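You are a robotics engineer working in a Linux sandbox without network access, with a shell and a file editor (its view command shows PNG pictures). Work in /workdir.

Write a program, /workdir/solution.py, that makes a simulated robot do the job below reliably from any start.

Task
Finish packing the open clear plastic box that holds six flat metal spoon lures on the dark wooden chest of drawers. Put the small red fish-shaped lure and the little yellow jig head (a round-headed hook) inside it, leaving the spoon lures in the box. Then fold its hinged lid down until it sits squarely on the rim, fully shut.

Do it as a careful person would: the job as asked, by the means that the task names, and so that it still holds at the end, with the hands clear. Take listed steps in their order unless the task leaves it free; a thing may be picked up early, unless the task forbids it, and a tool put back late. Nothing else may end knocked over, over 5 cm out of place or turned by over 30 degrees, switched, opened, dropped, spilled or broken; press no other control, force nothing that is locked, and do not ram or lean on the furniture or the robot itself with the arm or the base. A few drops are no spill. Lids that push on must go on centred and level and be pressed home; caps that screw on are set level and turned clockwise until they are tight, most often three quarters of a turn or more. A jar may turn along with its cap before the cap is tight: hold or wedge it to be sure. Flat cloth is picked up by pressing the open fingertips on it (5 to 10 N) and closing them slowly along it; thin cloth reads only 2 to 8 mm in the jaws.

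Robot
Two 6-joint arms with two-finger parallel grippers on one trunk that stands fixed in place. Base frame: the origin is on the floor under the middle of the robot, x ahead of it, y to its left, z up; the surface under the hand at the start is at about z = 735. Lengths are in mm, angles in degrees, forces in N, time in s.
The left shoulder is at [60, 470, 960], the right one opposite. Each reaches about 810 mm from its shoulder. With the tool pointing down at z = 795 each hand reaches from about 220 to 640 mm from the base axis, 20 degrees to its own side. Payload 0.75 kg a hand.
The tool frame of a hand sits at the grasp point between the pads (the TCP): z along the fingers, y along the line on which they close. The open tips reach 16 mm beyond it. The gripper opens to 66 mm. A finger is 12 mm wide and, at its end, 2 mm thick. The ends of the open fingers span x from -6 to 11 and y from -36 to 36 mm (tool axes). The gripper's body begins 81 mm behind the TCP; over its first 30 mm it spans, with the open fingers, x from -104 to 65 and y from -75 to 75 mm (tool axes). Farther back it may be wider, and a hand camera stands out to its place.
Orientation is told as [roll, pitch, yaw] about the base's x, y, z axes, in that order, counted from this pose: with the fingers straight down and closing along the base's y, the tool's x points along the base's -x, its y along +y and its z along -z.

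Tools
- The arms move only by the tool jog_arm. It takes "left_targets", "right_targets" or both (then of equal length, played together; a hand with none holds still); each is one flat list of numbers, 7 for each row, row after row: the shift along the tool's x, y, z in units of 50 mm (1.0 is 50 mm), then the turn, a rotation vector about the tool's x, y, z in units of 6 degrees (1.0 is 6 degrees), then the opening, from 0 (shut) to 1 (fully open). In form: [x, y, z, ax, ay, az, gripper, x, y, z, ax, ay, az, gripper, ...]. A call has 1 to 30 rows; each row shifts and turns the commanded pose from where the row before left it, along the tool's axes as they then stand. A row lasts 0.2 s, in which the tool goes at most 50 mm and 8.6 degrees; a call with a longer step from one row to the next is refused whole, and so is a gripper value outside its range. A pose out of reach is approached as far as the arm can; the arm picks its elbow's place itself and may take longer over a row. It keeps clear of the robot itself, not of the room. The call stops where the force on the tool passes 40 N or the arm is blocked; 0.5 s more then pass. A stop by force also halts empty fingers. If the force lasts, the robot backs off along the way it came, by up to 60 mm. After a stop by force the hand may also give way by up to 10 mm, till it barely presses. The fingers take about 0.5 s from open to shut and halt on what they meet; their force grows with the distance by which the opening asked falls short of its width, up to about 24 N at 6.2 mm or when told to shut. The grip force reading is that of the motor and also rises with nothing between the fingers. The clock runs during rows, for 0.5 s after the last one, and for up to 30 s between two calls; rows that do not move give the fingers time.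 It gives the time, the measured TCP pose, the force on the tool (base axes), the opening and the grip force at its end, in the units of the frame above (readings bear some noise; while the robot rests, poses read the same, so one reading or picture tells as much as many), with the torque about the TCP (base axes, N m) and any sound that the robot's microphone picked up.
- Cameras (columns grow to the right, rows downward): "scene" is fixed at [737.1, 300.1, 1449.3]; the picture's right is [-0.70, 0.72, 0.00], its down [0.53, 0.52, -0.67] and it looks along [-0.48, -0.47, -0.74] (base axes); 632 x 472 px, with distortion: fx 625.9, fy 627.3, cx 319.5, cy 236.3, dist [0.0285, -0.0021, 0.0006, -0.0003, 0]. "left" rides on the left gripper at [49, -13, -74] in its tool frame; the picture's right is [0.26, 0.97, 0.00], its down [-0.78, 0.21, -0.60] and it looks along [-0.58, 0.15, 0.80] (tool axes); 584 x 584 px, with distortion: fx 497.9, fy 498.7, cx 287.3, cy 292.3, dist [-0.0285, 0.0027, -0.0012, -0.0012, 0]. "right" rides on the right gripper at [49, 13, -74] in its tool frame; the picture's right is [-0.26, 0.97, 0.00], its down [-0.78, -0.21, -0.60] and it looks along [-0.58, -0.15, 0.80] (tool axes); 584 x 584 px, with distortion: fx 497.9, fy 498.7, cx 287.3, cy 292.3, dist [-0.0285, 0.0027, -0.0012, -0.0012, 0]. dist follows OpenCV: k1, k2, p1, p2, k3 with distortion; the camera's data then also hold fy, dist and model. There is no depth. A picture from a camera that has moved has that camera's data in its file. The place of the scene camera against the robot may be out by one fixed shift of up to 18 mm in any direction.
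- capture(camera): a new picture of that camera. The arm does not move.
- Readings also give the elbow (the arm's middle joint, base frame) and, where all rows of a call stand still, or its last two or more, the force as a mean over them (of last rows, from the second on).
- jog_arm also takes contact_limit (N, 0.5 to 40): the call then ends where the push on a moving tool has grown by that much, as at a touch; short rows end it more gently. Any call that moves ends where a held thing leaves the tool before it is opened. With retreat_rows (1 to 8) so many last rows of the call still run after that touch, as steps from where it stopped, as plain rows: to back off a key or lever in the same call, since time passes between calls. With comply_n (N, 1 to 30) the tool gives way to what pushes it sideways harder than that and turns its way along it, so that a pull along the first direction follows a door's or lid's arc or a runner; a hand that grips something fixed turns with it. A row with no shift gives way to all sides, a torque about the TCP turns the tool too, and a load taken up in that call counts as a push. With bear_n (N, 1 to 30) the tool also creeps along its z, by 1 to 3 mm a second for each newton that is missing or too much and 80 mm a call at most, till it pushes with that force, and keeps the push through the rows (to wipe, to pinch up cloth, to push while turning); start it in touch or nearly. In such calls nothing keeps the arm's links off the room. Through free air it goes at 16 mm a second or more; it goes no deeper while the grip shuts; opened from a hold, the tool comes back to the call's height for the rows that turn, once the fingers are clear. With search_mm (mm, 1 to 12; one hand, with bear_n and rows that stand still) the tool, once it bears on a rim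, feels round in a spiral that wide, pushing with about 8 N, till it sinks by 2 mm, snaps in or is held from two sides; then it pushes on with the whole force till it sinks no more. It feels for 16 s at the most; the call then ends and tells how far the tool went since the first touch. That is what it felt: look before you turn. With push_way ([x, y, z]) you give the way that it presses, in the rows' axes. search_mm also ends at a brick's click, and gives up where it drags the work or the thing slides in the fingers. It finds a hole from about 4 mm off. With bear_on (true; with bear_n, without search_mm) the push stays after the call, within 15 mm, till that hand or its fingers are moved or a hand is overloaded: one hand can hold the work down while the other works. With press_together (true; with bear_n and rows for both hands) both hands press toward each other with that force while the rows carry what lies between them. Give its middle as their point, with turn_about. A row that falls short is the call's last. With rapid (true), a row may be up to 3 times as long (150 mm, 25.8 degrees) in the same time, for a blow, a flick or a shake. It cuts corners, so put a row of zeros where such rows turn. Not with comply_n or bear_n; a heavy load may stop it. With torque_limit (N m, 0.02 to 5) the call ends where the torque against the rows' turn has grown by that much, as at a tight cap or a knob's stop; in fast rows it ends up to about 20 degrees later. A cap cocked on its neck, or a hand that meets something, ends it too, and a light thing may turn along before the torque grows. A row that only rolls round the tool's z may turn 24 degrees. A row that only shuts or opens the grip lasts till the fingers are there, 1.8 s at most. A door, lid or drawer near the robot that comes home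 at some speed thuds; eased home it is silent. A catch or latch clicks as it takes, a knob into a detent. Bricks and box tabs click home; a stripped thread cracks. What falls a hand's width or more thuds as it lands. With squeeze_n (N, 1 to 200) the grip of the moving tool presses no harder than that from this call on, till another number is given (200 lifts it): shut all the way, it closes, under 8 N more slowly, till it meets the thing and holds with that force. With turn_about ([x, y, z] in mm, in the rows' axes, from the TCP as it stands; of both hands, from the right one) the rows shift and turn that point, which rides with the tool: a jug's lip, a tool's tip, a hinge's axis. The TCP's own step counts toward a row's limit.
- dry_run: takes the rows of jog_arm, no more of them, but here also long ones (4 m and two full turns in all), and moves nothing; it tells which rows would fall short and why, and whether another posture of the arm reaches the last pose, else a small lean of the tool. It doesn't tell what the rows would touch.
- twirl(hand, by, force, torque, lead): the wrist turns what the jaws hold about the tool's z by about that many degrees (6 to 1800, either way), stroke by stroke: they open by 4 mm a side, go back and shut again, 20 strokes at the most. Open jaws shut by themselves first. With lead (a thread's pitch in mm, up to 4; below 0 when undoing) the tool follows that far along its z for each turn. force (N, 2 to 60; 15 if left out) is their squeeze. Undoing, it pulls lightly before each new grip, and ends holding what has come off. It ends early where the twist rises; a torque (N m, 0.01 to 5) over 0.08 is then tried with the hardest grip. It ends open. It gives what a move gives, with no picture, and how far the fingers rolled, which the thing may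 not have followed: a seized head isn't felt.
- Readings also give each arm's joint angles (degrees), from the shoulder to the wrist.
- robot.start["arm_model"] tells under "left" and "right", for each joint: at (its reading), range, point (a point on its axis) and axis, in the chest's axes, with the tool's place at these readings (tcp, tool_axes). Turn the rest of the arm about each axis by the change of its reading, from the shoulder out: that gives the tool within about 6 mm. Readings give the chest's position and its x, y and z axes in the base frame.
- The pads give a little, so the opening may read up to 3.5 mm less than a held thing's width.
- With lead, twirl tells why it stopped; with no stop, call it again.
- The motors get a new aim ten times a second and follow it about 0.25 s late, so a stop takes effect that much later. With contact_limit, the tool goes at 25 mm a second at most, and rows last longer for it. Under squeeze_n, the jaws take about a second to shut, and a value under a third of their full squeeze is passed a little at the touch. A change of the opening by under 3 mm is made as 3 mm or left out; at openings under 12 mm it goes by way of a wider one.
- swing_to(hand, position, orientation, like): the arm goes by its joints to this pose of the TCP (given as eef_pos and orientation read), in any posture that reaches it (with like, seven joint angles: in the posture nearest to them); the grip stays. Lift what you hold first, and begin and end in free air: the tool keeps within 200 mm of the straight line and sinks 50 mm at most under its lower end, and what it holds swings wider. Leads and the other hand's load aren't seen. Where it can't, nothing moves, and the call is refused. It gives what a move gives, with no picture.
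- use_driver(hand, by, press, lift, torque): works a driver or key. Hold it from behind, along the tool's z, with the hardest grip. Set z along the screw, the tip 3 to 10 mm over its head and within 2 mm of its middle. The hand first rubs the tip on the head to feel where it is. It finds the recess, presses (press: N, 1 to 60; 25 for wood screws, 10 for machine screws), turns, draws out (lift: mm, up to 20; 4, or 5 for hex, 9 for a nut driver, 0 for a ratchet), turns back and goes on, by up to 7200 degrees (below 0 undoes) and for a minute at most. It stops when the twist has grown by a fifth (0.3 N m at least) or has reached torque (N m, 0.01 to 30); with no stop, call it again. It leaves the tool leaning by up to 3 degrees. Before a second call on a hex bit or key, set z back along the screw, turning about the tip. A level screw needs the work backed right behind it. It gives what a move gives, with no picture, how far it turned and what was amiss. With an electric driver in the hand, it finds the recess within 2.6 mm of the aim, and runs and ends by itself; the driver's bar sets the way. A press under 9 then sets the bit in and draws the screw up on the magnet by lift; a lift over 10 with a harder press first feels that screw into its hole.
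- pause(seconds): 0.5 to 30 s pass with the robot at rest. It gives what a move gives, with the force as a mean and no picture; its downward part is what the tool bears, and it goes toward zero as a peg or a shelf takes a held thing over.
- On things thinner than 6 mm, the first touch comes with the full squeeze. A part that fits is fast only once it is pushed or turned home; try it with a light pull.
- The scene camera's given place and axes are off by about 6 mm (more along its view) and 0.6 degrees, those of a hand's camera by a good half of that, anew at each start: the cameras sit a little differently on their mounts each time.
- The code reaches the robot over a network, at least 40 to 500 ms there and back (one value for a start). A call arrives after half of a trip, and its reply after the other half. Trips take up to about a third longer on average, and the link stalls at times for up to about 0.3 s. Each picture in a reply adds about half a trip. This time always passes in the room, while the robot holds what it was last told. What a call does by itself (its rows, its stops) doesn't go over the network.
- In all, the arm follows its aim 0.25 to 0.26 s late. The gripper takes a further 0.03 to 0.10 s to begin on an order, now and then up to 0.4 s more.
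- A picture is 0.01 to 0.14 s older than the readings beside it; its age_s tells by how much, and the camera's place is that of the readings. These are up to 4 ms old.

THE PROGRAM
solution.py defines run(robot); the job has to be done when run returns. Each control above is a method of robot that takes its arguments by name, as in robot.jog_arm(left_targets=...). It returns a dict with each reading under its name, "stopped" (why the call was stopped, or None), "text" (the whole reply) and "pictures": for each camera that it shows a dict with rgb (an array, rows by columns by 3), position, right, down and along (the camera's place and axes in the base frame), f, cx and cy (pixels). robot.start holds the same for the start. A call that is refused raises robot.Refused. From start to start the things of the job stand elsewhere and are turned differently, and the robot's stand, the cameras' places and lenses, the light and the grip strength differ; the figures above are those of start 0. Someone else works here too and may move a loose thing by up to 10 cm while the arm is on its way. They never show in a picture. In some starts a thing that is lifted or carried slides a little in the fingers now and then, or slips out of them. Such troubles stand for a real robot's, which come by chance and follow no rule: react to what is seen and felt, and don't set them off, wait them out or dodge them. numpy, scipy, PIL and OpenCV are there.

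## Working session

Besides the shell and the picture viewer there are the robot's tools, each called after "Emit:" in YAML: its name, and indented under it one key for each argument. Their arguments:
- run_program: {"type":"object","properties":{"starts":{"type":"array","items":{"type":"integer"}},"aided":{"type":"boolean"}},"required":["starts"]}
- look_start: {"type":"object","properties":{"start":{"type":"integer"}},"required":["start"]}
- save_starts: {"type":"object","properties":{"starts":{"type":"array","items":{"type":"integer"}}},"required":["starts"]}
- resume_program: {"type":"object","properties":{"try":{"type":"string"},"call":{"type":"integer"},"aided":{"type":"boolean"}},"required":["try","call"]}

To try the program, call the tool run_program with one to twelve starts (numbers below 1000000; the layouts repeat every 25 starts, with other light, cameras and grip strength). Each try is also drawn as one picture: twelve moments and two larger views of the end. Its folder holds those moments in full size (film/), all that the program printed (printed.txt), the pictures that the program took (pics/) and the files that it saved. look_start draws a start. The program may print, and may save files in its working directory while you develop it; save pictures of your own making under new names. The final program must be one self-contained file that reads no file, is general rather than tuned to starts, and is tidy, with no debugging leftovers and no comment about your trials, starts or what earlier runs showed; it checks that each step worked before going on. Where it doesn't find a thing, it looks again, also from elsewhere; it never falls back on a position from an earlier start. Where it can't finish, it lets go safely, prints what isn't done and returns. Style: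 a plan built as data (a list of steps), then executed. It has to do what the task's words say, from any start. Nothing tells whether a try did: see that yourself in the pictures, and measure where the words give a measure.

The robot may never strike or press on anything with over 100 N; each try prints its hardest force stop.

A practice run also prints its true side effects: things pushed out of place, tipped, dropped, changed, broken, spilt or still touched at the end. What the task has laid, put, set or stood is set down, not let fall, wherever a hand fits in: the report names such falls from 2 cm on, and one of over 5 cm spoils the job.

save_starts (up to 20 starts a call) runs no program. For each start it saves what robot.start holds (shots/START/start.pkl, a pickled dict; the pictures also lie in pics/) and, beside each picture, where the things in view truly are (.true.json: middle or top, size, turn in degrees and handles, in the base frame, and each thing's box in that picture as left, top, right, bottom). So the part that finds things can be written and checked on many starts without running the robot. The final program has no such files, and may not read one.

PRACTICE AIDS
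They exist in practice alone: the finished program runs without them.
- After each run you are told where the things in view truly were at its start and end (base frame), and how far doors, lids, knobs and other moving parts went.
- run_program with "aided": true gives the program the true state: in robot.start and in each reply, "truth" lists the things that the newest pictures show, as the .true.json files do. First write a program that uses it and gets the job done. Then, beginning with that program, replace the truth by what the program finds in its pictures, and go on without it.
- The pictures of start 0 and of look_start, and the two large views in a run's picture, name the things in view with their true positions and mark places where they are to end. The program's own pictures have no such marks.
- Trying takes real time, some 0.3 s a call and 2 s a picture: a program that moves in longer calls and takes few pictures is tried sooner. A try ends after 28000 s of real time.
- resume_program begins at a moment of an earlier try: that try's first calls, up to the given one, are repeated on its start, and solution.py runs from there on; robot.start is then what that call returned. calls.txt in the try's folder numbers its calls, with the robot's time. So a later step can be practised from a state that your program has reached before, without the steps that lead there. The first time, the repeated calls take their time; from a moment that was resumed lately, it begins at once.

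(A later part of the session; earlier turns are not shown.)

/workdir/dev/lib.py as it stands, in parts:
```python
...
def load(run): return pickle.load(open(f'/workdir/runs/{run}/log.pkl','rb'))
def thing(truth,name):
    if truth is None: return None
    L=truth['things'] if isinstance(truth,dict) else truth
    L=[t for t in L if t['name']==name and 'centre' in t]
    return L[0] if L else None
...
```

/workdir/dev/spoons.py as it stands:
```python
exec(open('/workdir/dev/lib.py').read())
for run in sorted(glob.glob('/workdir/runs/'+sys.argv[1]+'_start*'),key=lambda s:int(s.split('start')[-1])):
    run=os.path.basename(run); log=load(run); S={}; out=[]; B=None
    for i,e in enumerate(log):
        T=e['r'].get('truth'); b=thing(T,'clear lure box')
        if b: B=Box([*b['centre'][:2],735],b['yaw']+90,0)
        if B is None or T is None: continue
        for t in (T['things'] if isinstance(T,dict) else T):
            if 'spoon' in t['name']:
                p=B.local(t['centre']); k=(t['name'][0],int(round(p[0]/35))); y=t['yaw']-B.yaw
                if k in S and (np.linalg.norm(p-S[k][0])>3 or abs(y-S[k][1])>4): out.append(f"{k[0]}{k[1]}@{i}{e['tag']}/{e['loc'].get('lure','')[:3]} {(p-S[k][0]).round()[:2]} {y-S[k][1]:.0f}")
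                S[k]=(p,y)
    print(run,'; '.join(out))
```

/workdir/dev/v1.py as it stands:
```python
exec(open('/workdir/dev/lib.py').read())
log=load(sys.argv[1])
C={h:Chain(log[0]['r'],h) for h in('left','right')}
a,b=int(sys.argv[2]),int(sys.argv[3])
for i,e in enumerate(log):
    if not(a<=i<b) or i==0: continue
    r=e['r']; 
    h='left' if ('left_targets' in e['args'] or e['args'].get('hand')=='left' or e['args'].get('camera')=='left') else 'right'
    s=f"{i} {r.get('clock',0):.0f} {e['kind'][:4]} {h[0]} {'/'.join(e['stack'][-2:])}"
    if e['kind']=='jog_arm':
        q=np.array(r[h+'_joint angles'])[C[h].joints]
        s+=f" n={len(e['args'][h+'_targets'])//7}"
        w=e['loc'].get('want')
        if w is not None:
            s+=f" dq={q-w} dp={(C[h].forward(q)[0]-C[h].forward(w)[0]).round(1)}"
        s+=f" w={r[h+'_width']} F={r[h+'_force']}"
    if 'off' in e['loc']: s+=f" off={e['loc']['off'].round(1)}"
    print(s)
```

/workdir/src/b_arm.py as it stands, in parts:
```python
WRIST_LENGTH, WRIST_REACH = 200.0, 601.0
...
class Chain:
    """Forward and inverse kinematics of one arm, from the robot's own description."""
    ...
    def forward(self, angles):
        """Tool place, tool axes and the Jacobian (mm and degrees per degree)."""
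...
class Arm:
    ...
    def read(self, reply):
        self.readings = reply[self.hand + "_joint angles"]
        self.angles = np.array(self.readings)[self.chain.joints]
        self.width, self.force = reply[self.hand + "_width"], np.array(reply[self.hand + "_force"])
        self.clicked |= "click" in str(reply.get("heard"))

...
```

Emit:
run_program:
  starts: [100,102,104,106,114,119,121,122]
  aided: true

```text
start 100: the program ran to its end; ended at 164 s after 87 calls; force stops 0; side effects: none; picture: runs/016_start100/film.png
truly, at the start (base frame, mm): red crankbait middle [444.0, 38.0, 744.0], turned -15.0 degrees; clear lure box top [485.0, -90.0, 738.0], turned -80.0 degrees; yellow jig head middle [414.0, -236.0, 744.0], turned -132.0 degrees; clear lure box lid middle [561.0, -77.0, 853.0], turned to 100.0 degrees (shut 0.0, open 110.0); silver spoon lure middle [443.0, -57.0, 741.0], turned -79.0 degrees; silver spoon lure middle [478.0, -50.0, 741.0], turned -81.0 degrees; clear lure box middle [485.0, -90.0, 760.0], turned -80.0 degrees; line counter middle [480.0, -270.0, 754.0], turned 20.0 degrees; silver spoon lure middle [513.0, -44.0, 741.0], turned -83.0 degrees; gold spoon lure middle [458.0, -136.0, 741.0], turned -80.0 degrees; fishing magazine middle [470.0, -305.0, 737.0], turned -3.0 degrees; gold spoon lure middle [492.0, -129.0, 741.0], turned -77.0 degrees; split shot tin lid middle [610.0, 65.0, 761.0], turned 0.0 degrees; gold spoon lure middle [526.0, -123.0, 741.0], turned -81.0 degrees; split shot tin middle [610.0, 65.0, 750.0], turned 0.0 degrees; lip balm middle [523.0, -344.0, 747.0], turned -114.0 degrees
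truly, at the end (base frame, mm): red crankbait middle [499.0, -59.0, 749.0], turned -69.0 degrees; clear lure box top [485.0, -90.0, 738.0], turned -80.0 degrees; clear lure box lid middle [483.0, -90.0, 787.0], turned to -0.0 degrees (shut 0.0, open 110.0); line counter middle [481.0, -270.0, 754.0], turned 20.0 degrees; fishing magazine middle [471.0, -306.0, 737.0], turned -3.0 degrees; yellow cap middle [451.0, -512.0, 774.0], turned -62.0 degrees; lip balm middle [524.0, -345.0, 747.0], turned -115.0 degrees; gold spoon lure middle [458.0, -136.0, 741.0], turned -80.0 degrees; gold spoon lure middle [492.0, -129.0, 741.0], turned -77.0 degrees; clear lure box middle [485.0, -90.0, 760.0], turned -80.0 degrees; gold spoon lure middle [526.0, -123.0, 741.0], turned -82.0 degrees; silver spoon lure middle [444.0, -57.0, 741.0], turned -79.0 degrees; silver spoon lure middle [465.0, -52.0, 741.0], turned -87.0 degrees
truly, parts that move: clear lure box lid turns from 0 (shut) to 110 (open) degrees: 100 at the start, -0 to 100 on the way, -0 at the end; camping lantern power button slides from 0 (shut) to 3 (open) mm: -0 at the start, -0 to -0 on the way, -0 at the end; top chest drawer slides from 0 (shut) to 285 (open) mm: 0 at the start, 0 to 0 on the way, 0 at the end; black spinning reel crank turns from 0 (shut) to 360 (open) degrees: 0.5 at the start, 0.5 to 0.5 on the way, 0.5 at the end
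Done: both lures are in the box and its lid is shut.

start 102: the program ran to its end; ended at 181 s after 89 calls; force stops 0; side effects: none; picture: runs/016_start102/film.png
truly, at the start (base frame, mm): red crankbait middle [444.0, 76.0, 744.0], turned -44.0 degrees; clear lure box top [485.0, -90.0, 738.0], turned -80.0 degrees; yellow jig head middle [408.0, -345.0, 744.0], turned 49.0 degrees; clear lure box lid middle [561.0, -77.0, 853.0], turned to 100.0 degrees (shut 0.0, open 110.0); silver spoon lure middle [443.0, -57.0, 741.0], turned -79.0 degrees; silver spoon lure middle [478.0, -50.0, 741.0], turned -81.0 degrees; clear lure box middle [485.0, -90.0, 760.0], turned -80.0 degrees; silver spoon lure middle [513.0, -44.0, 741.0], turned -83.0 degrees; gold spoon lure middle [458.0, -136.0, 741.0], turned -80.0 degrees; gold spoon lure middle [492.0, -129.0, 741.0], turned -77.0 degrees; split shot tin lid middle [610.0, 65.0, 761.0], turned 0.0 degrees; gold spoon lure middle [526.0, -123.0, 741.0], turned -81.0 degrees; split shot tin middle [610.0, 65.0, 750.0], turned 0.0 degrees; camping lantern power button middle [661.0, 23.0, 791.0], slid to -0.0 (shut 0.0, open 3.0); line counter middle [480.0, -270.0, 754.0], turned 20.0 degrees; camping lantern middle [700.0, 45.0, 836.0], turned -60.0 degrees
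truly, at the end (base frame, mm): red crankbait middle [508.0, -76.0, 749.0], turned -64.0 degrees; clear lure box top [485.0, -90.0, 738.0], turned -80.0 degrees; clear lure box lid middle [483.0, -90.0, 787.0], turned to -0.0 degrees (shut 0.0, open 110.0); line counter middle [481.0, -270.0, 754.0], turned 21.0 degrees; fishing magazine middle [471.0, -305.0, 737.0], turned -2.0 degrees; yellow cap middle [451.0, -512.0, 774.0], turned -62.0 degrees; lip balm middle [525.0, -344.0, 747.0], turned -112.0 degrees; gold spoon lure middle [458.0, -136.0, 741.0], turned -80.0 degrees; gold spoon lure middle [492.0, -129.0, 741.0], turned -77.0 degrees; clear lure box middle [485.0, -90.0, 760.0], turned -80.0 degrees; gold spoon lure middle [526.0, -123.0, 741.0], turned -81.0 degrees; silver spoon lure middle [443.0, -57.0, 741.0], turned -79.0 degrees; silver spoon lure middle [477.0, -50.0, 741.0], turned -81.0 degrees
truly, parts that move: clear lure box lid turns from 0 (shut) to 110 (open) degrees: 100 at the start, -0 to 100 on the way, -0 at the end; camping lantern power button slides from 0 (shut) to 3 (open) mm: -0 at the start, -0 to -0 on the way, -0 at the end; black spinning reel crank turns from 0 (shut) to 360 (open) degrees: 0.5 at the start, 0.5 to 0.5 on the way, 0.5 at the end; top chest drawer slides from 0 (shut) to 285 (open) mm: 0 at the start, 0 to 0 on the way, 0 at the end
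Trying to put the red lure into the box: the red lure is not where it was.
Done: both lures are in the box and its lid is shut.

start 104: the program ran to its end; ended at 130 s after 66 calls; force stops 1, the hardest at 40 N; side effects: none; picture: runs/016_start104/film.png
truly, at the start (base frame, mm): red crankbait middle [505.0, 84.0, 744.0], turned 32.0 degrees; clear lure box top [485.0, -90.0, 738.0], turned -80.0 degrees; yellow jig head middle [404.0, -283.0, 744.0], turned 112.0 degrees; clear lure box lid middle [561.0, -77.0, 853.0], turned to 100.0 degrees (shut 0.0, open 110.0); silver spoon lure middle [443.0, -57.0, 741.0], turned -79.0 degrees; silver spoon lure middle [478.0, -50.0, 741.0], turned -81.0 degrees; gold spoon lure middle [458.0, -136.0, 741.0], turned -80.0 degrees; clear lure box middle [485.0, -90.0, 760.0], turned -80.0 degrees; line counter middle [480.0, -270.0, 754.0], turned 20.0 degrees; silver spoon lure middle [513.0, -44.0, 741.0], turned -83.0 degrees; gold spoon lure middle [492.0, -129.0, 741.0], turned -77.0 degrees; fishing magazine middle [470.0, -305.0, 737.0], turned -3.0 degrees; gold spoon lure middle [526.0, -123.0, 741.0], turned -81.0 degrees; split shot tin lid middle [610.0, 65.0, 761.0], turned 0.0 degrees; lip balm middle [523.0, -344.0, 747.0], turned -114.0 degrees
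truly, at the end (base frame, mm): red crankbait middle [498.0, -60.0, 748.0], turned 120.0 degrees; clear lure box top [485.0, -90.0, 738.0], turned -80.0 degrees; yellow jig head middle [404.0, -283.0, 744.0], turned 112.0 degrees; clear lure box lid middle [561.0, -77.0, 853.0], turned to 100.0 degrees (shut 0.0, open 110.0); line counter middle [480.0, -270.0, 754.0], turned 20.0 degrees; fishing magazine middle [470.0, -305.0, 737.0], turned -3.0 degrees; yellow cap middle [451.0, -512.0, 774.0], turned -62.0 degrees; lip balm middle [523.0, -344.0, 747.0], turned -114.0 degrees; gold spoon lure middle [458.0, -136.0, 741.0], turned -80.0 degrees; gold spoon lure middle [492.0, -129.0, 741.0], turned -77.0 degrees; clear lure box middle [485.0, -90.0, 760.0], turned -80.0 degrees; gold spoon lure middle [526.0, -123.0, 741.0], turned -82.0 degrees; silver spoon lure middle [443.0, -57.0, 741.0], turned -79.0 degrees; silver spoon lure middle [477.0, -50.0, 741.0], turned -82.0 degrees
truly, parts that move: clear lure box lid turns from 0 (shut) to 110 (open) degrees: 100 at the start, 100 to 100 on the way, 100 at the end; camping lantern power button slides from 0 (shut) to 3 (open) mm: -0 at the start, -0 to -0 on the way, -0 at the end; black spinning reel crank turns from 0 (shut) to 360 (open) degrees: 0.5 at the start, 0.5 to 0.5 on the way, 0.5 at the end; top chest drawer slides from 0 (shut) to 285 (open) mm: 0 at the start, 0 to 0 on the way, 0 at the end
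Trying to put the red lure into the box: the left arm stopped: stopped in row 2 (left hand): the force on the tool passed its limit at 40 N (the readings are from after the stop); the commanded pose is now the measured one.
Trying to put the jig head into the box: the left hand cannot reach where it has to go.
Trying to put the jig head into the box: the left hand cannot reach where it has to go.
Trying to put the jig head into the box: the left hand cannot reach where it has to go.
Trying to put the jig head into the box: the left hand cannot reach where it has to go.
Trying to put the jig head into the box: the left hand cannot reach where it has to go.
Trying to put the jig head into the box: the left hand cannot reach where it has to go.
Trying to put the jig head into the box: the left hand cannot reach where it has to go.
Trying to put the jig head into the box: the left hand cannot reach where it has to go.
Not done: put the jig head into the box; shut the lid

start 106: the program ran to its end; ended at 191 s after 95 calls; force stops 0; side effects: rig cabinet item tipped; picture: runs/016_start106/film.png
truly, at the start (base frame, mm): red crankbait middle [352.0, 18.0, 744.0], turned 41.0 degrees; clear lure box top [435.0, -140.0, 738.0], turned -80.0 degrees; yellow jig head middle [365.0, -331.0, 744.0], turned 168.0 degrees; clear lure box lid middle [511.0, -127.0, 853.0], turned to 100.0 degrees (shut 0.0, open 110.0); yellow cap middle [401.0, -562.0, 774.0], turned -62.0 degrees; lip balm middle [473.0, -394.0, 747.0], turned -114.0 degrees; line counter middle [430.0, -320.0, 754.0], turned 20.0 degrees; silver spoon lure middle [393.0, -107.0, 741.0], turned -79.0 degrees; fishing magazine middle [420.0, -355.0, 737.0], turned -3.0 degrees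; silver spoon lure middle [428.0, -100.0, 741.0], turned -81.0 degrees; clear lure box middle [435.0, -140.0, 760.0], turned -80.0 degrees; silver spoon lure middle [463.0, -94.0, 741.0], turned -83.0 degrees; knots book middle [643.0, -530.0, 797.0], turned 84.0 degrees; turkey feather middle [765.0, -473.0, 889.0], turned 130.0 degrees; gold spoon lure middle [408.0, -186.0, 741.0], turned -80.0 degrees; split shot tin lid middle [560.0, 15.0, 761.0], turned 0.0 degrees
truly, at the end (base frame, mm): red crankbait middle [409.0, -105.0, 746.0], turned 110.0 degrees; clear lure box lid middle [433.0, -140.0, 787.0], turned to -0.0 degrees (shut 0.0, open 110.0); line counter middle [430.0, -321.0, 754.0], turned 20.0 degrees; fishing magazine middle [420.0, -357.0, 737.0], turned -2.0 degrees; lip balm middle [474.0, -395.0, 747.0], turned -113.0 degrees; gold spoon lure middle [408.0, -186.0, 741.0], turned -80.0 degrees; yellow cap middle [401.0, -562.0, 774.0], turned -62.0 degrees; clear lure box middle [435.0, -140.0, 760.0], turned -80.0 degrees; silver spoon lure middle [393.0, -107.0, 741.0], turned -79.0 degrees; silver spoon lure middle [429.0, -100.0, 741.0], turned -80.0 degrees; silver spoon lure middle [463.0, -94.0, 741.0], turned -83.0 degrees; red owl figurine middle [650.0, -400.0, 782.0], turned -55.0 degrees; knots book middle [643.0, -530.0, 797.0], turned 84.0 degrees; boar skull middle [669.0, -247.0, 822.0], turned -62.0 degrees
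truly, parts that move: clear lure box lid turns from 0 (shut) to 110 (open) degrees: 100 at the start, -0 to 100 on the way, -0 at the end; camping lantern power button slides from 0 (shut) to 3 (open) mm: -0 at the start, -0 to -0 on the way, -0 at the end; top chest drawer slides from 0 (shut) to 285 (open) mm: 0 at the start, 0 to 0 on the way, 0 at the end; black spinning reel crank turns from 0 (shut) to 360 (open) degrees: 0.5 at the start, 0.5 to 0.5 on the way, 0.5 at the end
Done: both lures are in the box and its lid is shut.

start 114: the program ran to its end; ended at 189 s after 86 calls; force stops 0; side effects: none; picture: runs/016_start114/film.png
truly, at the start (base frame, mm): red crankbait middle [390.0, 35.0, 744.0], turned -68.0 degrees; clear lure box top [435.0, -140.0, 738.0], turned -80.0 degrees; yellow jig head middle [359.0, -285.0, 744.0], turned -10.0 degrees; clear lure box lid middle [511.0, -127.0, 853.0], turned to 100.0 degrees (shut 0.0, open 110.0); line counter middle [430.0, -320.0, 754.0], turned 20.0 degrees; lip balm middle [473.0, -394.0, 747.0], turned -114.0 degrees; fishing magazine middle [420.0, -355.0, 737.0], turned -3.0 degrees; silver spoon lure middle [393.0, -107.0, 741.0], turned -79.0 degrees; silver spoon lure middle [428.0, -100.0, 741.0], turned -81.0 degrees; clear lure box middle [435.0, -140.0, 760.0], turned -80.0 degrees; silver spoon lure middle [463.0, -94.0, 741.0], turned -83.0 degrees; gold spoon lure middle [408.0, -186.0, 741.0], turned -80.0 degrees; gold spoon lure middle [442.0, -179.0, 741.0], turned -77.0 degrees; gold spoon lure middle [476.0, -173.0, 741.0], turned -81.0 degrees; yellow cap middle [401.0, -562.0, 774.0], turned -62.0 degrees; red owl figurine middle [650.0, -400.0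, 782.0], turned -55.0 degrees
truly, at the end (base frame, mm): red crankbait middle [407.0, -109.0, 749.0], turned 118.0 degrees; clear lure box top [435.0, -140.0, 738.0], turned -80.0 degrees; clear lure box lid middle [433.0, -140.0, 787.0], turned to -0.0 degrees (shut 0.0, open 110.0); line counter middle [430.0, -320.0, 754.0], turned 20.0 degrees; fishing magazine middle [420.0, -355.0, 737.0], turned -3.0 degrees; lip balm middle [474.0, -394.0, 747.0], turned -114.0 degrees; yellow cap middle [401.0, -562.0, 774.0], turned -62.0 degrees; gold spoon lure middle [408.0, -185.0, 741.0], turned -80.0 degrees; gold spoon lure middle [442.0, -179.0, 741.0], turned -77.0 degrees; clear lure box middle [435.0, -140.0, 760.0], turned -80.0 degrees; gold spoon lure middle [476.0, -173.0, 741.0], turned -81.0 degrees; silver spoon lure middle [393.0, -107.0, 741.0], turned -79.0 degrees; silver spoon lure middle [428.0, -100.0, 741.0], turned -81.0 degrees; silver spoon lure middle [463.0, -94.0, 741.0], turned -83.0 degrees; red owl figurine middle [650.0, -400.0, 782.0], turned -55.0 degrees; knots book middle [643.0, -530.0, 797.0], turned 84.0 degrees
truly, parts that move: clear lure box lid turns from 0 (shut) to 110 (open) degrees: 100 at the start, -0 to 100 on the way, -0 at the end; camping lantern power button slides from 0 (shut) to 3 (open) mm: -0 at the start, -0 to -0 on the way, -0 at the end; top chest drawer slides from 0 (shut) to 285 (open) mm: 0 at the start, 0 to 0 on the way, 0 at the end; black spinning reel crank turns from 0 (shut) to 360 (open) degrees: 0.5 at the start, 0.5 to 0.5 on the way, 0.5 at the end
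Trying to put the red lure into the box: the red lure is not where it was.
Done: both lures are in the box and its lid is shut.

start 119: the program ran to its end; ended at 146 s after 86 calls; force stops 0; side effects: none; picture: runs/016_start119/film.png
truly, at the start (base frame, mm): red crankbait middle [467.0, 52.0, 744.0], turned 131.0 degrees; clear lure box top [435.0, -90.0, 738.0], turned -80.0 degrees; yellow jig head middle [362.0, -324.0, 744.0], turned 16.0 degrees; clear lure box lid middle [511.0, -77.0, 853.0], turned to 100.0 degrees (shut 0.0, open 110.0); line counter middle [430.0, -270.0, 754.0], turned 20.0 degrees; silver spoon lure middle [393.0, -57.0, 741.0], turned -79.0 degrees; silver spoon lure middle [428.0, -50.0, 741.0], turned -81.0 degrees; silver spoon lure middle [463.0, -44.0, 741.0], turned -83.0 degrees; fishing magazine middle [420.0, -305.0, 737.0], turned -3.0 degrees; clear lure box middle [435.0, -90.0, 760.0], turned -80.0 degrees; split shot tin lid middle [560.0, 65.0, 761.0], turned 0.0 degrees; lip balm middle [473.0, -344.0, 747.0], turned -114.0 degrees; gold spoon lure middle [408.0, -136.0, 741.0], turned -80.0 degrees; split shot tin middle [560.0, 65.0, 750.0], turned 0.0 degrees; camping lantern power button middle [611.0, 23.0, 791.0], slid to -0.0 (shut 0.0, open 3.0); gold spoon lure middle [442.0, -129.0, 741.0], turned -77.0 degrees
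truly, at the end (base frame, mm): red crankbait middle [413.0, -61.0, 749.0], turned 111.0 degrees; clear lure box top [435.0, -90.0, 738.0], turned -80.0 degrees; yellow jig head middle [417.0, -112.0, 743.0], turned 104.0 degrees; clear lure box lid middle [433.0, -91.0, 787.0], turned to -0.0 degrees (shut 0.0, open 110.0); line counter middle [430.0, -271.0, 754.0], turned 21.0 degrees; fishing magazine middle [420.0, -307.0, 737.0], turned -2.0 degrees; yellow cap middle [401.0, -512.0, 774.0], turned -62.0 degrees; lip balm middle [474.0, -345.0, 747.0], turned -113.0 degrees; gold spoon lure middle [408.0, -136.0, 741.0], turned -80.0 degrees; gold spoon lure middle [442.0, -129.0, 741.0], turned -77.0 degrees; clear lure box middle [435.0, -90.0, 760.0], turned -80.0 degrees; gold spoon lure middle [476.0, -123.0, 741.0], turned -82.0 degrees; silver spoon lure middle [394.0, -57.0, 741.0], turned -79.0 degrees; red owl figurine middle [650.0, -350.0, 782.0], turned -55.0 degrees; silver spoon lure middle [428.0, -50.0, 741.0], turned -81.0 degrees; knots book middle [643.0, -480.0, 797.0], turned 84.0 degrees
truly, parts that move: clear lure box lid turns from 0 (shut) to 110 (open) degrees: 100 at the start, -0 to 100.1 on the way, -0 at the end; camping lantern power button slides from 0 (shut) to 3 (open) mm: -0 at the start, -0 to -0 on the way, -0 at the end; black spinning reel crank turns from 0 (shut) to 360 (open) degrees: 0.5 at the start, 0.5 to 0.5 on the way, 0.5 at the end; top chest drawer slides from 0 (shut) to 285 (open) mm: 0 at the start, 0 to 0 on the way, 0 at the end
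Done: both lures are in the box and its lid is shut.

start 121: the program ran to its end; ended at 204 s after 94 calls; force stops 0; side effects: none; picture: runs/016_start121/film.png
truly, at the start (base frame, mm): red crankbait middle [467.0, 49.0, 744.0], turned 106.0 degrees; clear lure box top [435.0, -140.0, 738.0], turned -80.0 degrees; yellow jig head middle [353.0, -345.0, 744.0], turned 81.0 degrees; clear lure box lid middle [511.0, -127.0, 853.0], turned to 100.0 degrees (shut 0.0, open 110.0); line counter middle [430.0, -320.0, 754.0], turned 20.0 degrees; fishing magazine middle [420.0, -355.0, 737.0], turned -3.0 degrees; lip balm middle [473.0, -394.0, 747.0], turned -114.0 degrees; gold spoon lure middle [408.0, -186.0, 741.0], turned -80.0 degrees; gold spoon lure middle [442.0, -179.0, 741.0], turned -77.0 degrees; clear lure box middle [435.0, -140.0, 760.0], turned -80.0 degrees; gold spoon lure middle [476.0, -173.0, 741.0], turned -81.0 degrees; silver spoon lure middle [393.0, -107.0, 741.0], turned -79.0 degrees; silver spoon lure middle [428.0, -100.0, 741.0], turned -81.0 degrees; yellow cap middle [401.0, -562.0, 774.0], turned -62.0 degrees; silver spoon lure middle [463.0, -94.0, 741.0], turned -83.0 degrees; boar skull middle [669.0, -247.0, 822.0], turned -62.0 degrees
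truly, at the end (base frame, mm): red crankbait middle [411.0, -115.0, 746.0], turned -88.0 degrees; clear lure box top [435.0, -139.0, 738.0], turned -80.0 degrees; clear lure box lid middle [434.0, -140.0, 787.0], turned to -0.0 degrees (shut 0.0, open 110.0); line counter middle [433.0, -320.0, 754.0], turned 20.0 degrees; fishing magazine middle [424.0, -355.0, 737.0], turned -3.0 degrees; lip balm middle [477.0, -394.0, 747.0], turned -114.0 degrees; gold spoon lure middle [408.0, -185.0, 741.0], turned -80.0 degrees; yellow cap middle [401.0, -562.0, 774.0], turned -62.0 degrees; clear lure box middle [435.0, -139.0, 760.0], turned -80.0 degrees; silver spoon lure middle [393.0, -107.0, 741.0], turned -80.0 degrees; silver spoon lure middle [429.0, -100.0, 741.0], turned -81.0 degrees; silver spoon lure middle [463.0, -94.0, 741.0], turned -83.0 degrees; red owl figurine middle [650.0, -400.0, 782.0], turned -55.0 degrees; boar skull middle [669.0, -247.0, 822.0], turned -62.0 degrees; knots book middle [643.0, -530.0, 797.0], turned 84.0 degrees
truly, parts that move: clear lure box lid turns from 0 (shut) to 110 (open) degrees: 100 at the start, -0 to 100 on the way, -0 at the end; camping lantern power button slides from 0 (shut) to 3 (open) mm: -0 at the start, -0 to -0 on the way, -0 at the end; top chest drawer slides from 0 (shut) to 285 (open) mm: 0 at the start, 0 to 0 on the way, 0 at the end; black spinning reel crank turns from 0 (shut) to 360 (open) degrees: 0.5 at the start, 0.5 to 0.5 on the way, 0.5 at the end
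Trying to put the red lure into the box: the red lure is not where it was.
Done: both lures are in the box and its lid is shut.

start 122: the program ran to its end; ended at 156 s after 87 calls; force stops 0; side effects: none; picture: runs/016_start122/film.png
truly, at the start (base frame, mm): red crankbait middle [508.0, 68.0, 744.0], turned -33.0 degrees; clear lure box top [485.0, -90.0, 738.0], turned -80.0 degrees; yellow jig head middle [410.0, -274.0, 744.0], turned -155.0 degrees; clear lure box lid middle [561.0, -77.0, 853.0], turned to 100.0 degrees (shut 0.0, open 110.0); silver spoon lure middle [443.0, -57.0, 741.0], turned -79.0 degrees; gold spoon lure middle [458.0, -136.0, 741.0], turned -80.0 degrees; line counter middle [480.0, -270.0, 754.0], turned 20.0 degrees; clear lure box middle [485.0, -90.0, 760.0], turned -80.0 degrees; silver spoon lure middle [478.0, -50.0, 741.0], turned -81.0 degrees; gold spoon lure middle [492.0, -129.0, 741.0], turned -77.0 degrees; fishing magazine middle [470.0, -305.0, 737.0], turned -3.0 degrees; silver spoon lure middle [513.0, -44.0, 741.0], turned -83.0 degrees; gold spoon lure middle [526.0, -123.0, 741.0], turned -81.0 degrees; lip balm middle [523.0, -344.0, 747.0], turned -114.0 degrees
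truly, at the end (base frame, mm): red crankbait middle [505.0, -70.0, 749.0], turned -65.0 degrees; clear lure box top [485.0, -90.0, 738.0], turned -80.0 degrees; clear lure box lid middle [483.0, -90.0, 787.0], turned to -0.0 degrees (shut 0.0, open 110.0); line counter middle [480.0, -271.0, 754.0], turned 20.0 degrees; fishing magazine middle [471.0, -306.0, 737.0], turned -3.0 degrees; yellow cap middle [451.0, -512.0, 774.0], turned -62.0 degrees; lip balm middle [524.0, -345.0, 747.0], turned -114.0 degrees; gold spoon lure middle [458.0, -136.0, 741.0], turned -80.0 degrees; gold spoon lure middle [492.0, -129.0, 741.0], turned -77.0 degrees; clear lure box middle [485.0, -90.0, 760.0], turned -80.0 degrees; gold spoon lure middle [526.0, -123.0, 741.0], turned -81.0 degrees; silver spoon lure middle [443.0, -57.0, 741.0], turned -79.0 degrees; silver spoon lure middle [478.0, -50.0, 741.0], turned -81.0 degrees
truly, parts that move: clear lure box lid turns from 0 (shut) to 110 (open) degrees: 100 at the start, -0 to 100 on the way, -0 at the end; camping lantern power button slides from 0 (shut) to 3 (open) mm: -0 at the start, -0 to -0 on the way, -0 at the end; top chest drawer slides from 0 (shut) to 285 (open) mm: 0 at the start, 0 to 0 on the way, 0 at the end; black spinning reel crank turns from 0 (shut) to 360 (open) degrees: 0.5 at the start, 0.5 to 0.5 on the way, 0.5 at the end
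Done: both lures are in the box and its lid is shut.
```

```bash
cd /workdir && python dev/ev.py 016; python dev/spoons.py 016; python dev/v1.py 016_start104 20 66
```

```text
016_start100 | r [19 28 14] y-79 t21 | y [-15  -4   8] y-91 t2 F13 lid [0.6] rfall 2 t22; yfall 0 t2; rfall 0 t21; yfall 9 t4
016_start102 | r [25 10 14] y-74 t21 | y [-25  58   8] y91 t2 F13 lid [1.] rfall 10 t32; yfall 0 t2; rfall 0 t21; yfall 3 t7
016_start104 | r [18 27 13] y110 t12 | y [-113 -176    9] y102 t2 F0 lid [101.7] STOP@41; rfall 16 t29; yfall 0 t2
016_start106 | r [-20  39  11] y100 t89 | y [40 -2  6] y32 t165 F12 lid [0.7] rfall 15 t30; yfall 0 t2; rfall 0 t89; yfall 21 t28
016_start114 | r [-22  35  14] y108 t53 | y [-24 -12   8] y92 t2 F11 lid [1.2] rfall 14 t32; yfall 0 t2; rfall 0 t53; yfall 14 t13
016_start119 | r [-17  32  14] y101 t22 | y [-22 -19   8] y94 t2 F9 lid [0.1] rfall 5 t10; yfall 0 t2; rfall 0 t22; yfall 11 t2
016_start121 | r [-19  28  11] y-98 t89 | y [ 8 -3  8] y164 t2 F14 lid [0.2] rfall 26 t41; yfall 0 t2; rfall 0 t89; yfall 8 t24
016_start122 | r [23 16 14] y-75 t21 | y [-10  17   8] y-88 t2 F14 lid [0.8] rfall 14 t26; yfall 0 t2; rfall 0 t21; yfall 8 t6
016_start100 s0@45put/red [-13.  -1.] -6
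016_start102 
016_start104 
016_start106 
016_start114 
016_start119 
016_start121 
016_start122 
20 0 capt l find_box/view_box
21 0 capt r spots/scene
22 40 jog_ l search/move n=8 dq=[-0.02  0.42  0.33 -0.11 -0.56 -0.25] dp=[ 0.4  0.4 -5.7] w=66.0 F=[17.9, -18.8, -0.8]
23 0 capt l pick/search
24 56 jog_ l pick/move n=30 dq=[ 0.44 -0.37 -0.19 -0.52  1.22  9.6 ] dp=[-3.7 -0.6  4.1] w=35.0 F=[3.7, -3.3, 6.0]
25 58 jog_ l pick/move n=3 dq=[ 0.04  0.03  0.11 -0.12  0.32  0.3 ] dp=[-1.4  1.1 -1. ] w=35.0 F=[2.0, -1.5, 4.9]
26 0 capt l pick/track
27 60 jog_ l pick n=5 dq=[ 0.    0.2  -0.5  -0.08  0.37  0.26] dp=[ 0.8 -0.4  0.5] w=35.0 F=[-17.8, 15.7, 4.1]
28 0 capt l pick/track
29 62 jog_ l pick n=6 dq=[-0.05 -0.11  0.24 -0.02 -0.46 -0.07] dp=[0.9 0.  0.1] w=35.0 F=[-15.2, 13.8, 5.4]
30 64 jog_ l pick n=5 dq=[ 0.1   0.01  0.08  0.   -0.2   0.  ] dp=[-0.5 -0.9 -0.4] w=35.0 F=[-20.6, 17.8, 4.8]
31 0 capt l pick/track
32 66 jog_ l pick n=4 w=16.2 F=[-13.4, 11.3, 4.4] off=[-1.6 -0.4  2.5]
33 68 jog_ l pick n=6 dq=[ 0.    0.3   0.04  0.2  -0.26 -0.21] dp=[-0.6 -0.3 -3.1] w=16.2 F=[21.3, -16.2, -8.2] off=[-1.6 -0.4  2.5]
34 70 jog_ l pick/withdraw n=6 dq=[ 0.    0.3   0.25  0.02 -0.33 -0.26] dp=[-0.6  0.5 -4.2] w=16.2 F=[-2.0, 1.0, -8.9] off=[-1.6 -0.4  2.5]
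35 78 jog_ l put/move n=30 dq=[  2.05 -14.5   28.22  -2.14  -9.9  -83.01] dp=[-54.7  45.5  -5.9] w=16.2 F=[17.8, -20.5, -4.5]
36 82 jog_ l put/move n=17 dq=[ 0.05 -0.1   0.22 -0.34 -0.1   0.19] dp=[ 0.1  0.6 -0.4] w=16.1 F=[-20.4, 22.8, 0.6]
37 0 capt l put/confirm_box
38 84 jog_ l put n=4 dq=[ 0.06  0.07 -0.12 -0.16  0.34  0.15] dp=[-0.8  0.4 -0.5] w=16.1 F=[-22.7, 26.4, 1.2]
39 86 jog_ l put n=7 dq=[ 0.1   0.32 -0.4   0.08  0.21 -0.28] dp=[-1.1 -1.  -1.3] w=16.1 F=[5.7, -5.8, 4.0]
40 87 jog_ l put n=2 dq=[ 0.06  0.32 -0.1   0.    0.01 -0.18] dp=[-0.9  0.  -3. ] w=16.1 F=[6.4, -8.7, -7.2]
41 89 jog_ l put n=2 dq=[ 0.    0.12  0.7  -0.3  -0.5  -0.08] dp=[-0.5  2.2 -5.4] w=16.1 F=[-12.3, 14.6, -0.2]
42 91 jog_ l back_off/withdraw n=8 dq=[ 0.   -1.41 -0.65  0.35 -0.02  0.12] dp=[ 2.8 -4.7 20.5] w=16.1 F=[17.5, -20.0, -5.8]
43 92 swin l back_off/withdraw
44 100 jog_ l put/move n=30 dq=[-0.05  0.13  0.33  0.04  0.17  0.42] dp=[-0.9  2.1 -4.2] w=16.1 F=[17.3, -22.6, -5.1]
45 101 jog_ l put/move n=2 dq=[-0.05  0.03  0.33  0.04  0.17  0.32] dp=[-0.8  1.9 -3. ] w=16.1 F=[16.2, -19.6, -5.2]
46 0 capt l put/confirm_box
47 103 jog_ l put n=2 dq=[-0.01 -0.2   0.61  0.2  -0.21 -0.5 ] dp=[-1.3  1.  -1.6] w=16.1 F=[5.0, -4.2, 4.9]
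48 105 jog_ l put n=7 dq=[ 0.    0.23  0.   -0.1   0.31  0.14] dp=[-0.7  1.5 -3.2] w=16.1 F=[-11.7, 16.4, 4.6]
49 106 jog_ l put n=2 dq=[ 0.    0.23  0.    0.2  -0.39 -0.46] dp=[-0.2 -0.7 -2.1] w=16.1 F=[14.6, -20.7, -7.3]
50 108 jog_ l put n=2 dq=[ 0.    0.03  0.    0.1  -0.39 -0.46] dp=[ 0.3 -1.1  0.3] w=16.1 F=[21.4, -26.8, -9.4]
51 109 jog_ l put n=5 dq=[ 0.   -0.24  0.1  -0.21 -0.17  0.3 ] dp=[ 0.8 -0.4  2.6] w=16.1 F=[0.3, 0.0, 5.7]
52 111 jog_ l put n=4 w=25.1 F=[-13.4, 17.5, 4.2]
53 113 jog_ l put/withdraw n=7 dq=[ 0.    0.28 -0.37  0.31  0.37  0.03] dp=[-0.6 -0.2 -1.6] w=25.1 F=[-2.7, 3.3, -8.2]
54 117 jog_ l move/park n=16 dq=[-0.12 -0.95 -0.42  0.08  0.09  0.1 ] dp=[0.4 0.1 6.6] w=25.1 F=[11.9, -6.4, 3.4]
55 120 jog_ r view_box/move n=11 dq=[ 0.24 -0.11  0.69  0.09 -0.38 -0.6 ] dp=[-2.6  0.8 -2.6] w=66.0 F=[-15.0, -14.6, -6.6]
56 0 capt r check_packed/view_box
57 0 capt r spots/scene
58 0 capt r spots/scene
59 0 capt r spots/scene
60 0 capt r spots/scene
61 0 capt r spots/scene
62 0 capt r spots/scene
63 0 capt r spots/scene
64 0 capt r spots/scene
65 127 jog_ l clear_hands/park n=4 dq=[-0.22  0.35 -0.12  0.    0.3   0.  ] dp=[ 0.3  1.  -1. ] w=66.0 F=[-1.6, 1.1, 3.7]
```

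```bash
cd /workdir && python - <<'E'
exec(open('/workdir/dev/lib.py').read())
for run in ('016_start106','009_start1'):
  log=load(run); prev=None
  for i,e in enumerate(log):
    t=thing(e['r'].get('truth'),'yellow jig head')
    if t and (t['centre'],t['yaw'],t['tilt'])!=prev:
        prev=(t['centre'],t['yaw'],t['tilt']); print(i,e.get('stack'),prev,e['r'].get('right_width'))
print(t)
E
```

```text
0 None ([365.0, -331.0, 744.0], 168.0, 2) 66.0
70 ['pick'] ([365.0, -331.0, 744.0], 177.0, 2) 9.2
71 ['pick'] ([368.0, -334.0, 766.0], 177.0, 2) 9.2
72 ['pick', 'withdraw'] ([369.0, -336.0, 810.0], 177.0, 2) 9.2
73 ['put', 'move'] ([456.0, -119.0, 827.0], 7.0, 28) 9.2
76 ['put'] ([464.0, -124.0, 817.0], 8.0, 28) 9.2
77 ['put'] ([463.0, -124.0, 771.0], 7.0, 27) 9.2
78 ['put'] ([463.0, -123.0, 762.0], 8.0, 28) 9.2
79 ['put'] ([475.0, -135.0, 741.0], 42.0, 165) 18.0
0 None ([313.0, -225.0, 744.0], -109.0, 2) 66.0
59 ['pick'] ([312.0, -225.0, 744.0], -115.0, 2) 9.6
60 ['pick'] ([313.0, -223.0, 770.0], -115.0, 2) 9.6
61 ['pick', 'withdraw'] ([314.0, -220.0, 807.0], -115.0, 2) 9.6
62 ['put', 'move'] ([414.0, -90.0, 813.0], 0.0, 21) 9.3
64 ['put', 'move'] ([446.0, -79.0, 811.0], -9.0, 22) 9.0
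66 ['put'] ([447.0, -79.0, 807.0], -9.0, 28) 9.0
67 ['put'] ([441.0, -79.0, 766.0], -6.0, 66) 9.0
68 ['put'] ([441.0, -81.0, 758.0], -5.0, 65) 9.0
69 ['put'] ([441.0, -82.0, 758.0], -9.0, 64) 18.0
70 ['put', 'withdraw'] ([441.0, -82.0, 758.0], -12.0, 65) 18.0
78 ['press_lid'] ([441.0, -81.0, 758.0], -12.0, 65) 0.0
79 ['press_lid'] ([442.0, -81.0, 758.0], -12.0, 65) 0.0
{'name': 'yellow jig head', 'centre': [442.0, -81.0, 758.0], 'size': [43.0, 22.0, 14.0], 'yaw': -12.0, 'tilt': 65, 'foot_top_z': [736.0, 781.0]}
```

```bash
cd /workdir && cat > /tmp/t.py <<'E'
exec(open('/workdir/dev/lib.py').read())
rows=[]
for run in sorted(glob.glob('/workdir/runs/01[3-6]_start*/log.pkl')):
    run=run.split('/')[-2]; log=load(run); C={h:Chain(log[0]['r'],h) for h in('left','right')}
    for i,e in enumerate(log):
        if e['kind']!='jog_arm': continue
        h='left' if 'left_targets' in e['args'] else 'right'; r=e['r']
        q=np.array(r[h+'_joint angles'])[C[h].joints]; p,R,_=C[h].forward(q)
        rows.append((np.linalg.norm(p-WRIST_LENGTH*R[:,2]-C[h].points[1]),np.linalg.norm(r[h+'_force']),q[4],run,i,e['stack'][-2:]))
A=np.array([r[:3] for r in rows])
for lo,hi in ((0,500),(500,550),(550,570),(570,580),(580,586),(586,590),(590,593),(593,596),(596,598),(598,610)):
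    m=(A[:,0]>=lo)&(A[:,0]<hi); print(lo,hi,m.sum(),np.percentile(A[m,1],[50,90,100]))
for r in sorted(rows,key=lambda r:-r[1])[:12]: print(r)
E
python /tmp/t.py | sed 's/np.float64//g'; cat dev/z.py; python dev/z.py 015 016
```

```text
0 500 1097 [12.05 16.32 39.  ]
500 550 483 [11.05 23.9  28.2 ]
550 570 112 [19.72 27.98 31.96]
570 580 164 [13.31 29.57 35.56]
580 586 113 [16.17 32.24 35.1 ]
586 590 18 [28.67 30.99 34.84]
590 593 10 [31.57 34.12 34.4 ]
593 596 21 [33.1  35.57 37.92]
596 598 15 [30.37 33.76 34.96]
598 610 1 [32.79 32.79 32.79]
((455.5675072526834), (39.001153829085624), (53.3), '013_start14', 98, ['press_lid'])
((594.8470740696438), (37.916355310076945), (94.0), '015_start24', 92, ['fold_lid', 'move'])
((455.91654563488845), (36.76139279189514), (53.0), '013_start14', 111, ['press_lid'])
((594.9768586077126), (36.07894122615019), (89.5), '015_start21', 19, ['view_box', 'move'])
((455.5692586035029), (35.59410063479621), (53.6), '013_start14', 97, ['press_lid'])
((595.757752526974), (35.57133677555568), (86.6), '014_start17', 74, ['fold_lid', 'move'])
((575.2020351329534), (35.56065241246285), (38.4), '016_start104', 50, ['put'])
((582.5287768067536), (35.09729334293458), (57.5), '015_start23', 34, ['put', 'move'])
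((597.5106286940319), (34.96298042215509), (75.9), '016_start122', 72, ['fold_lid', 'move'])
((585.3575163154999), (34.88782022425591), (58.9), '016_start121', 45, ['put'])
((589.0632911369335), (34.83805390661195), (62.0), '016_start104', 38, ['put'])
((595.0406475320033), (34.8202527273999), (84.4), '015_start20', 94, ['fold_lid', 'move'])
exec(open('/workdir/dev/lib.py').read())
for run in sum([sorted(glob.glob('/workdir/runs/'+a+'_start*'),key=lambda s:int(s.split('start')[-1])) for a in sys.argv[1:]],[]):
    run=os.path.basename(run); log=load(run); C={h:Chain(log[0]['r'],h) for h in('left','right')}; out=run; G=None
    for i,e in enumerate(log):
        if e['kind']!='jog_arm' or 'want' in e['loc']: continue
        h='left' if 'left_targets' in e['args'] else 'right'; a=e['arms'][h]
        if e['stack'] not in (['pick'],['put']): continue
        jig=e['loc']['lure']=='jig head'; t=thing(log[i-1]['r']['truth'],'yellow jig head' if jig else 'red crankbait')
        p,R,_=C[h].forward(a['q']); p=p+a['rise']*UP; R=a['twist']@R
        if e['stack']==['pick']:
            t=thing(e['r']['truth'],'yellow jig head' if jig else 'red crankbait')
            s=e['loc']['sight']; true=np.array(t['centre'])+rot([0,0,t['yaw']])@([-15,-4,0.7] if jig else [-8,0,0])
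            e0=s['place']-true
            G=((np.array(t['centre'])+e0-p)@R,e0,e['loc']['off'][2])
        else:
            B=Box(*e['box']); tb=thing(e['r']['truth'],'clear lure box') or tb0
            T=Box([*tb['centre'][:2],735],tb['yaw']+90,0)
            out+=f" | {'j' if jig else 'c'} pick dz {G[1][2]:4.1f} off {G[2]:4.1f} rel {(B.local(p+R@G[0])-T.local(t['centre'])).round().astype(int)}"
        tb0=thing(e['r']['truth'],'clear lure box') or (tb0 if 'tb0' in dir() else None)
    print(out)
015_start15 | c pick dz  1.4 off  1.6 rel [-2 -3  1] | j pick dz  4.6 off  2.4 rel [3 0 5]
015_start18 | c pick dz  2.1 off  0.7 rel [-2  2  0] | j pick dz  1.3 off  4.2 rel [2 0 2]
015_start19 | c pick dz  0.5 off  3.2 rel [-4  0  0] | j pick dz  2.7 off  3.5 rel [3 0 2]
015_start20 | c pick dz -0.5 off  0.8 rel [-2  0  1] | j pick dz  5.3 off  2.6 rel [ 2 -3  6]
015_start21 | c pick dz  5.4 off  0.9 rel [ 3 -1  3] | j pick dz  6.8 off  1.4 rel [5 4 6]
015_start22 | c pick dz  4.0 off  0.6 rel [ 1 -2  0] | j pick dz  1.9 off  4.7 rel [2 0 3]
015_start23 | c pick dz  4.4 off  0.7 rel [3 0 6] | j pick dz  4.6 off  2.1 rel [ 3 -3  4]
015_start24 | c pick dz  1.6 off  1.5 rel [ 0 -1  1] | j pick dz  3.6 off  2.1 rel [ 3 -2  3]
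016_start100 | c pick dz -0.2 off  2.3 rel [-1  1  6] | j pick dz  3.2 off  3.9 rel [-2  5  3]
016_start102 | c pick dz  3.6 off  2.1 rel [1 0 4] | j pick dz  4.7 off  2.6 rel [ 3 -2 13]
016_start104 | c pick dz  2.3 off  2.5 rel [0 3 0]
016_start106 | c pick dz  0.4 off  0.5 rel [1 1 0] | j pick dz  0.9 off  4.6 rel [ 2 -1 -2]
016_start114 | c pick dz -6.7 off  1.0 rel [-4 -2 -5] | j pick dz  7.7 off  2.4 rel [ 4 -3  7]
016_start119 | c pick dz  0.2 off  3.5 rel [-4  2 -2] | j pick dz  2.1 off  3.8 rel [ 2 -2  1]
016_start121 | c pick dz  3.2 off  1.0 rel [-2 -4  3] | j pick dz  4.3 off  2.1 rel [3 1 4]
016_start122 | c pick dz  4.7 off  0.4 rel [3 1 3] | j pick dz  3.1 off  2.8 rel [0 3 7]
```

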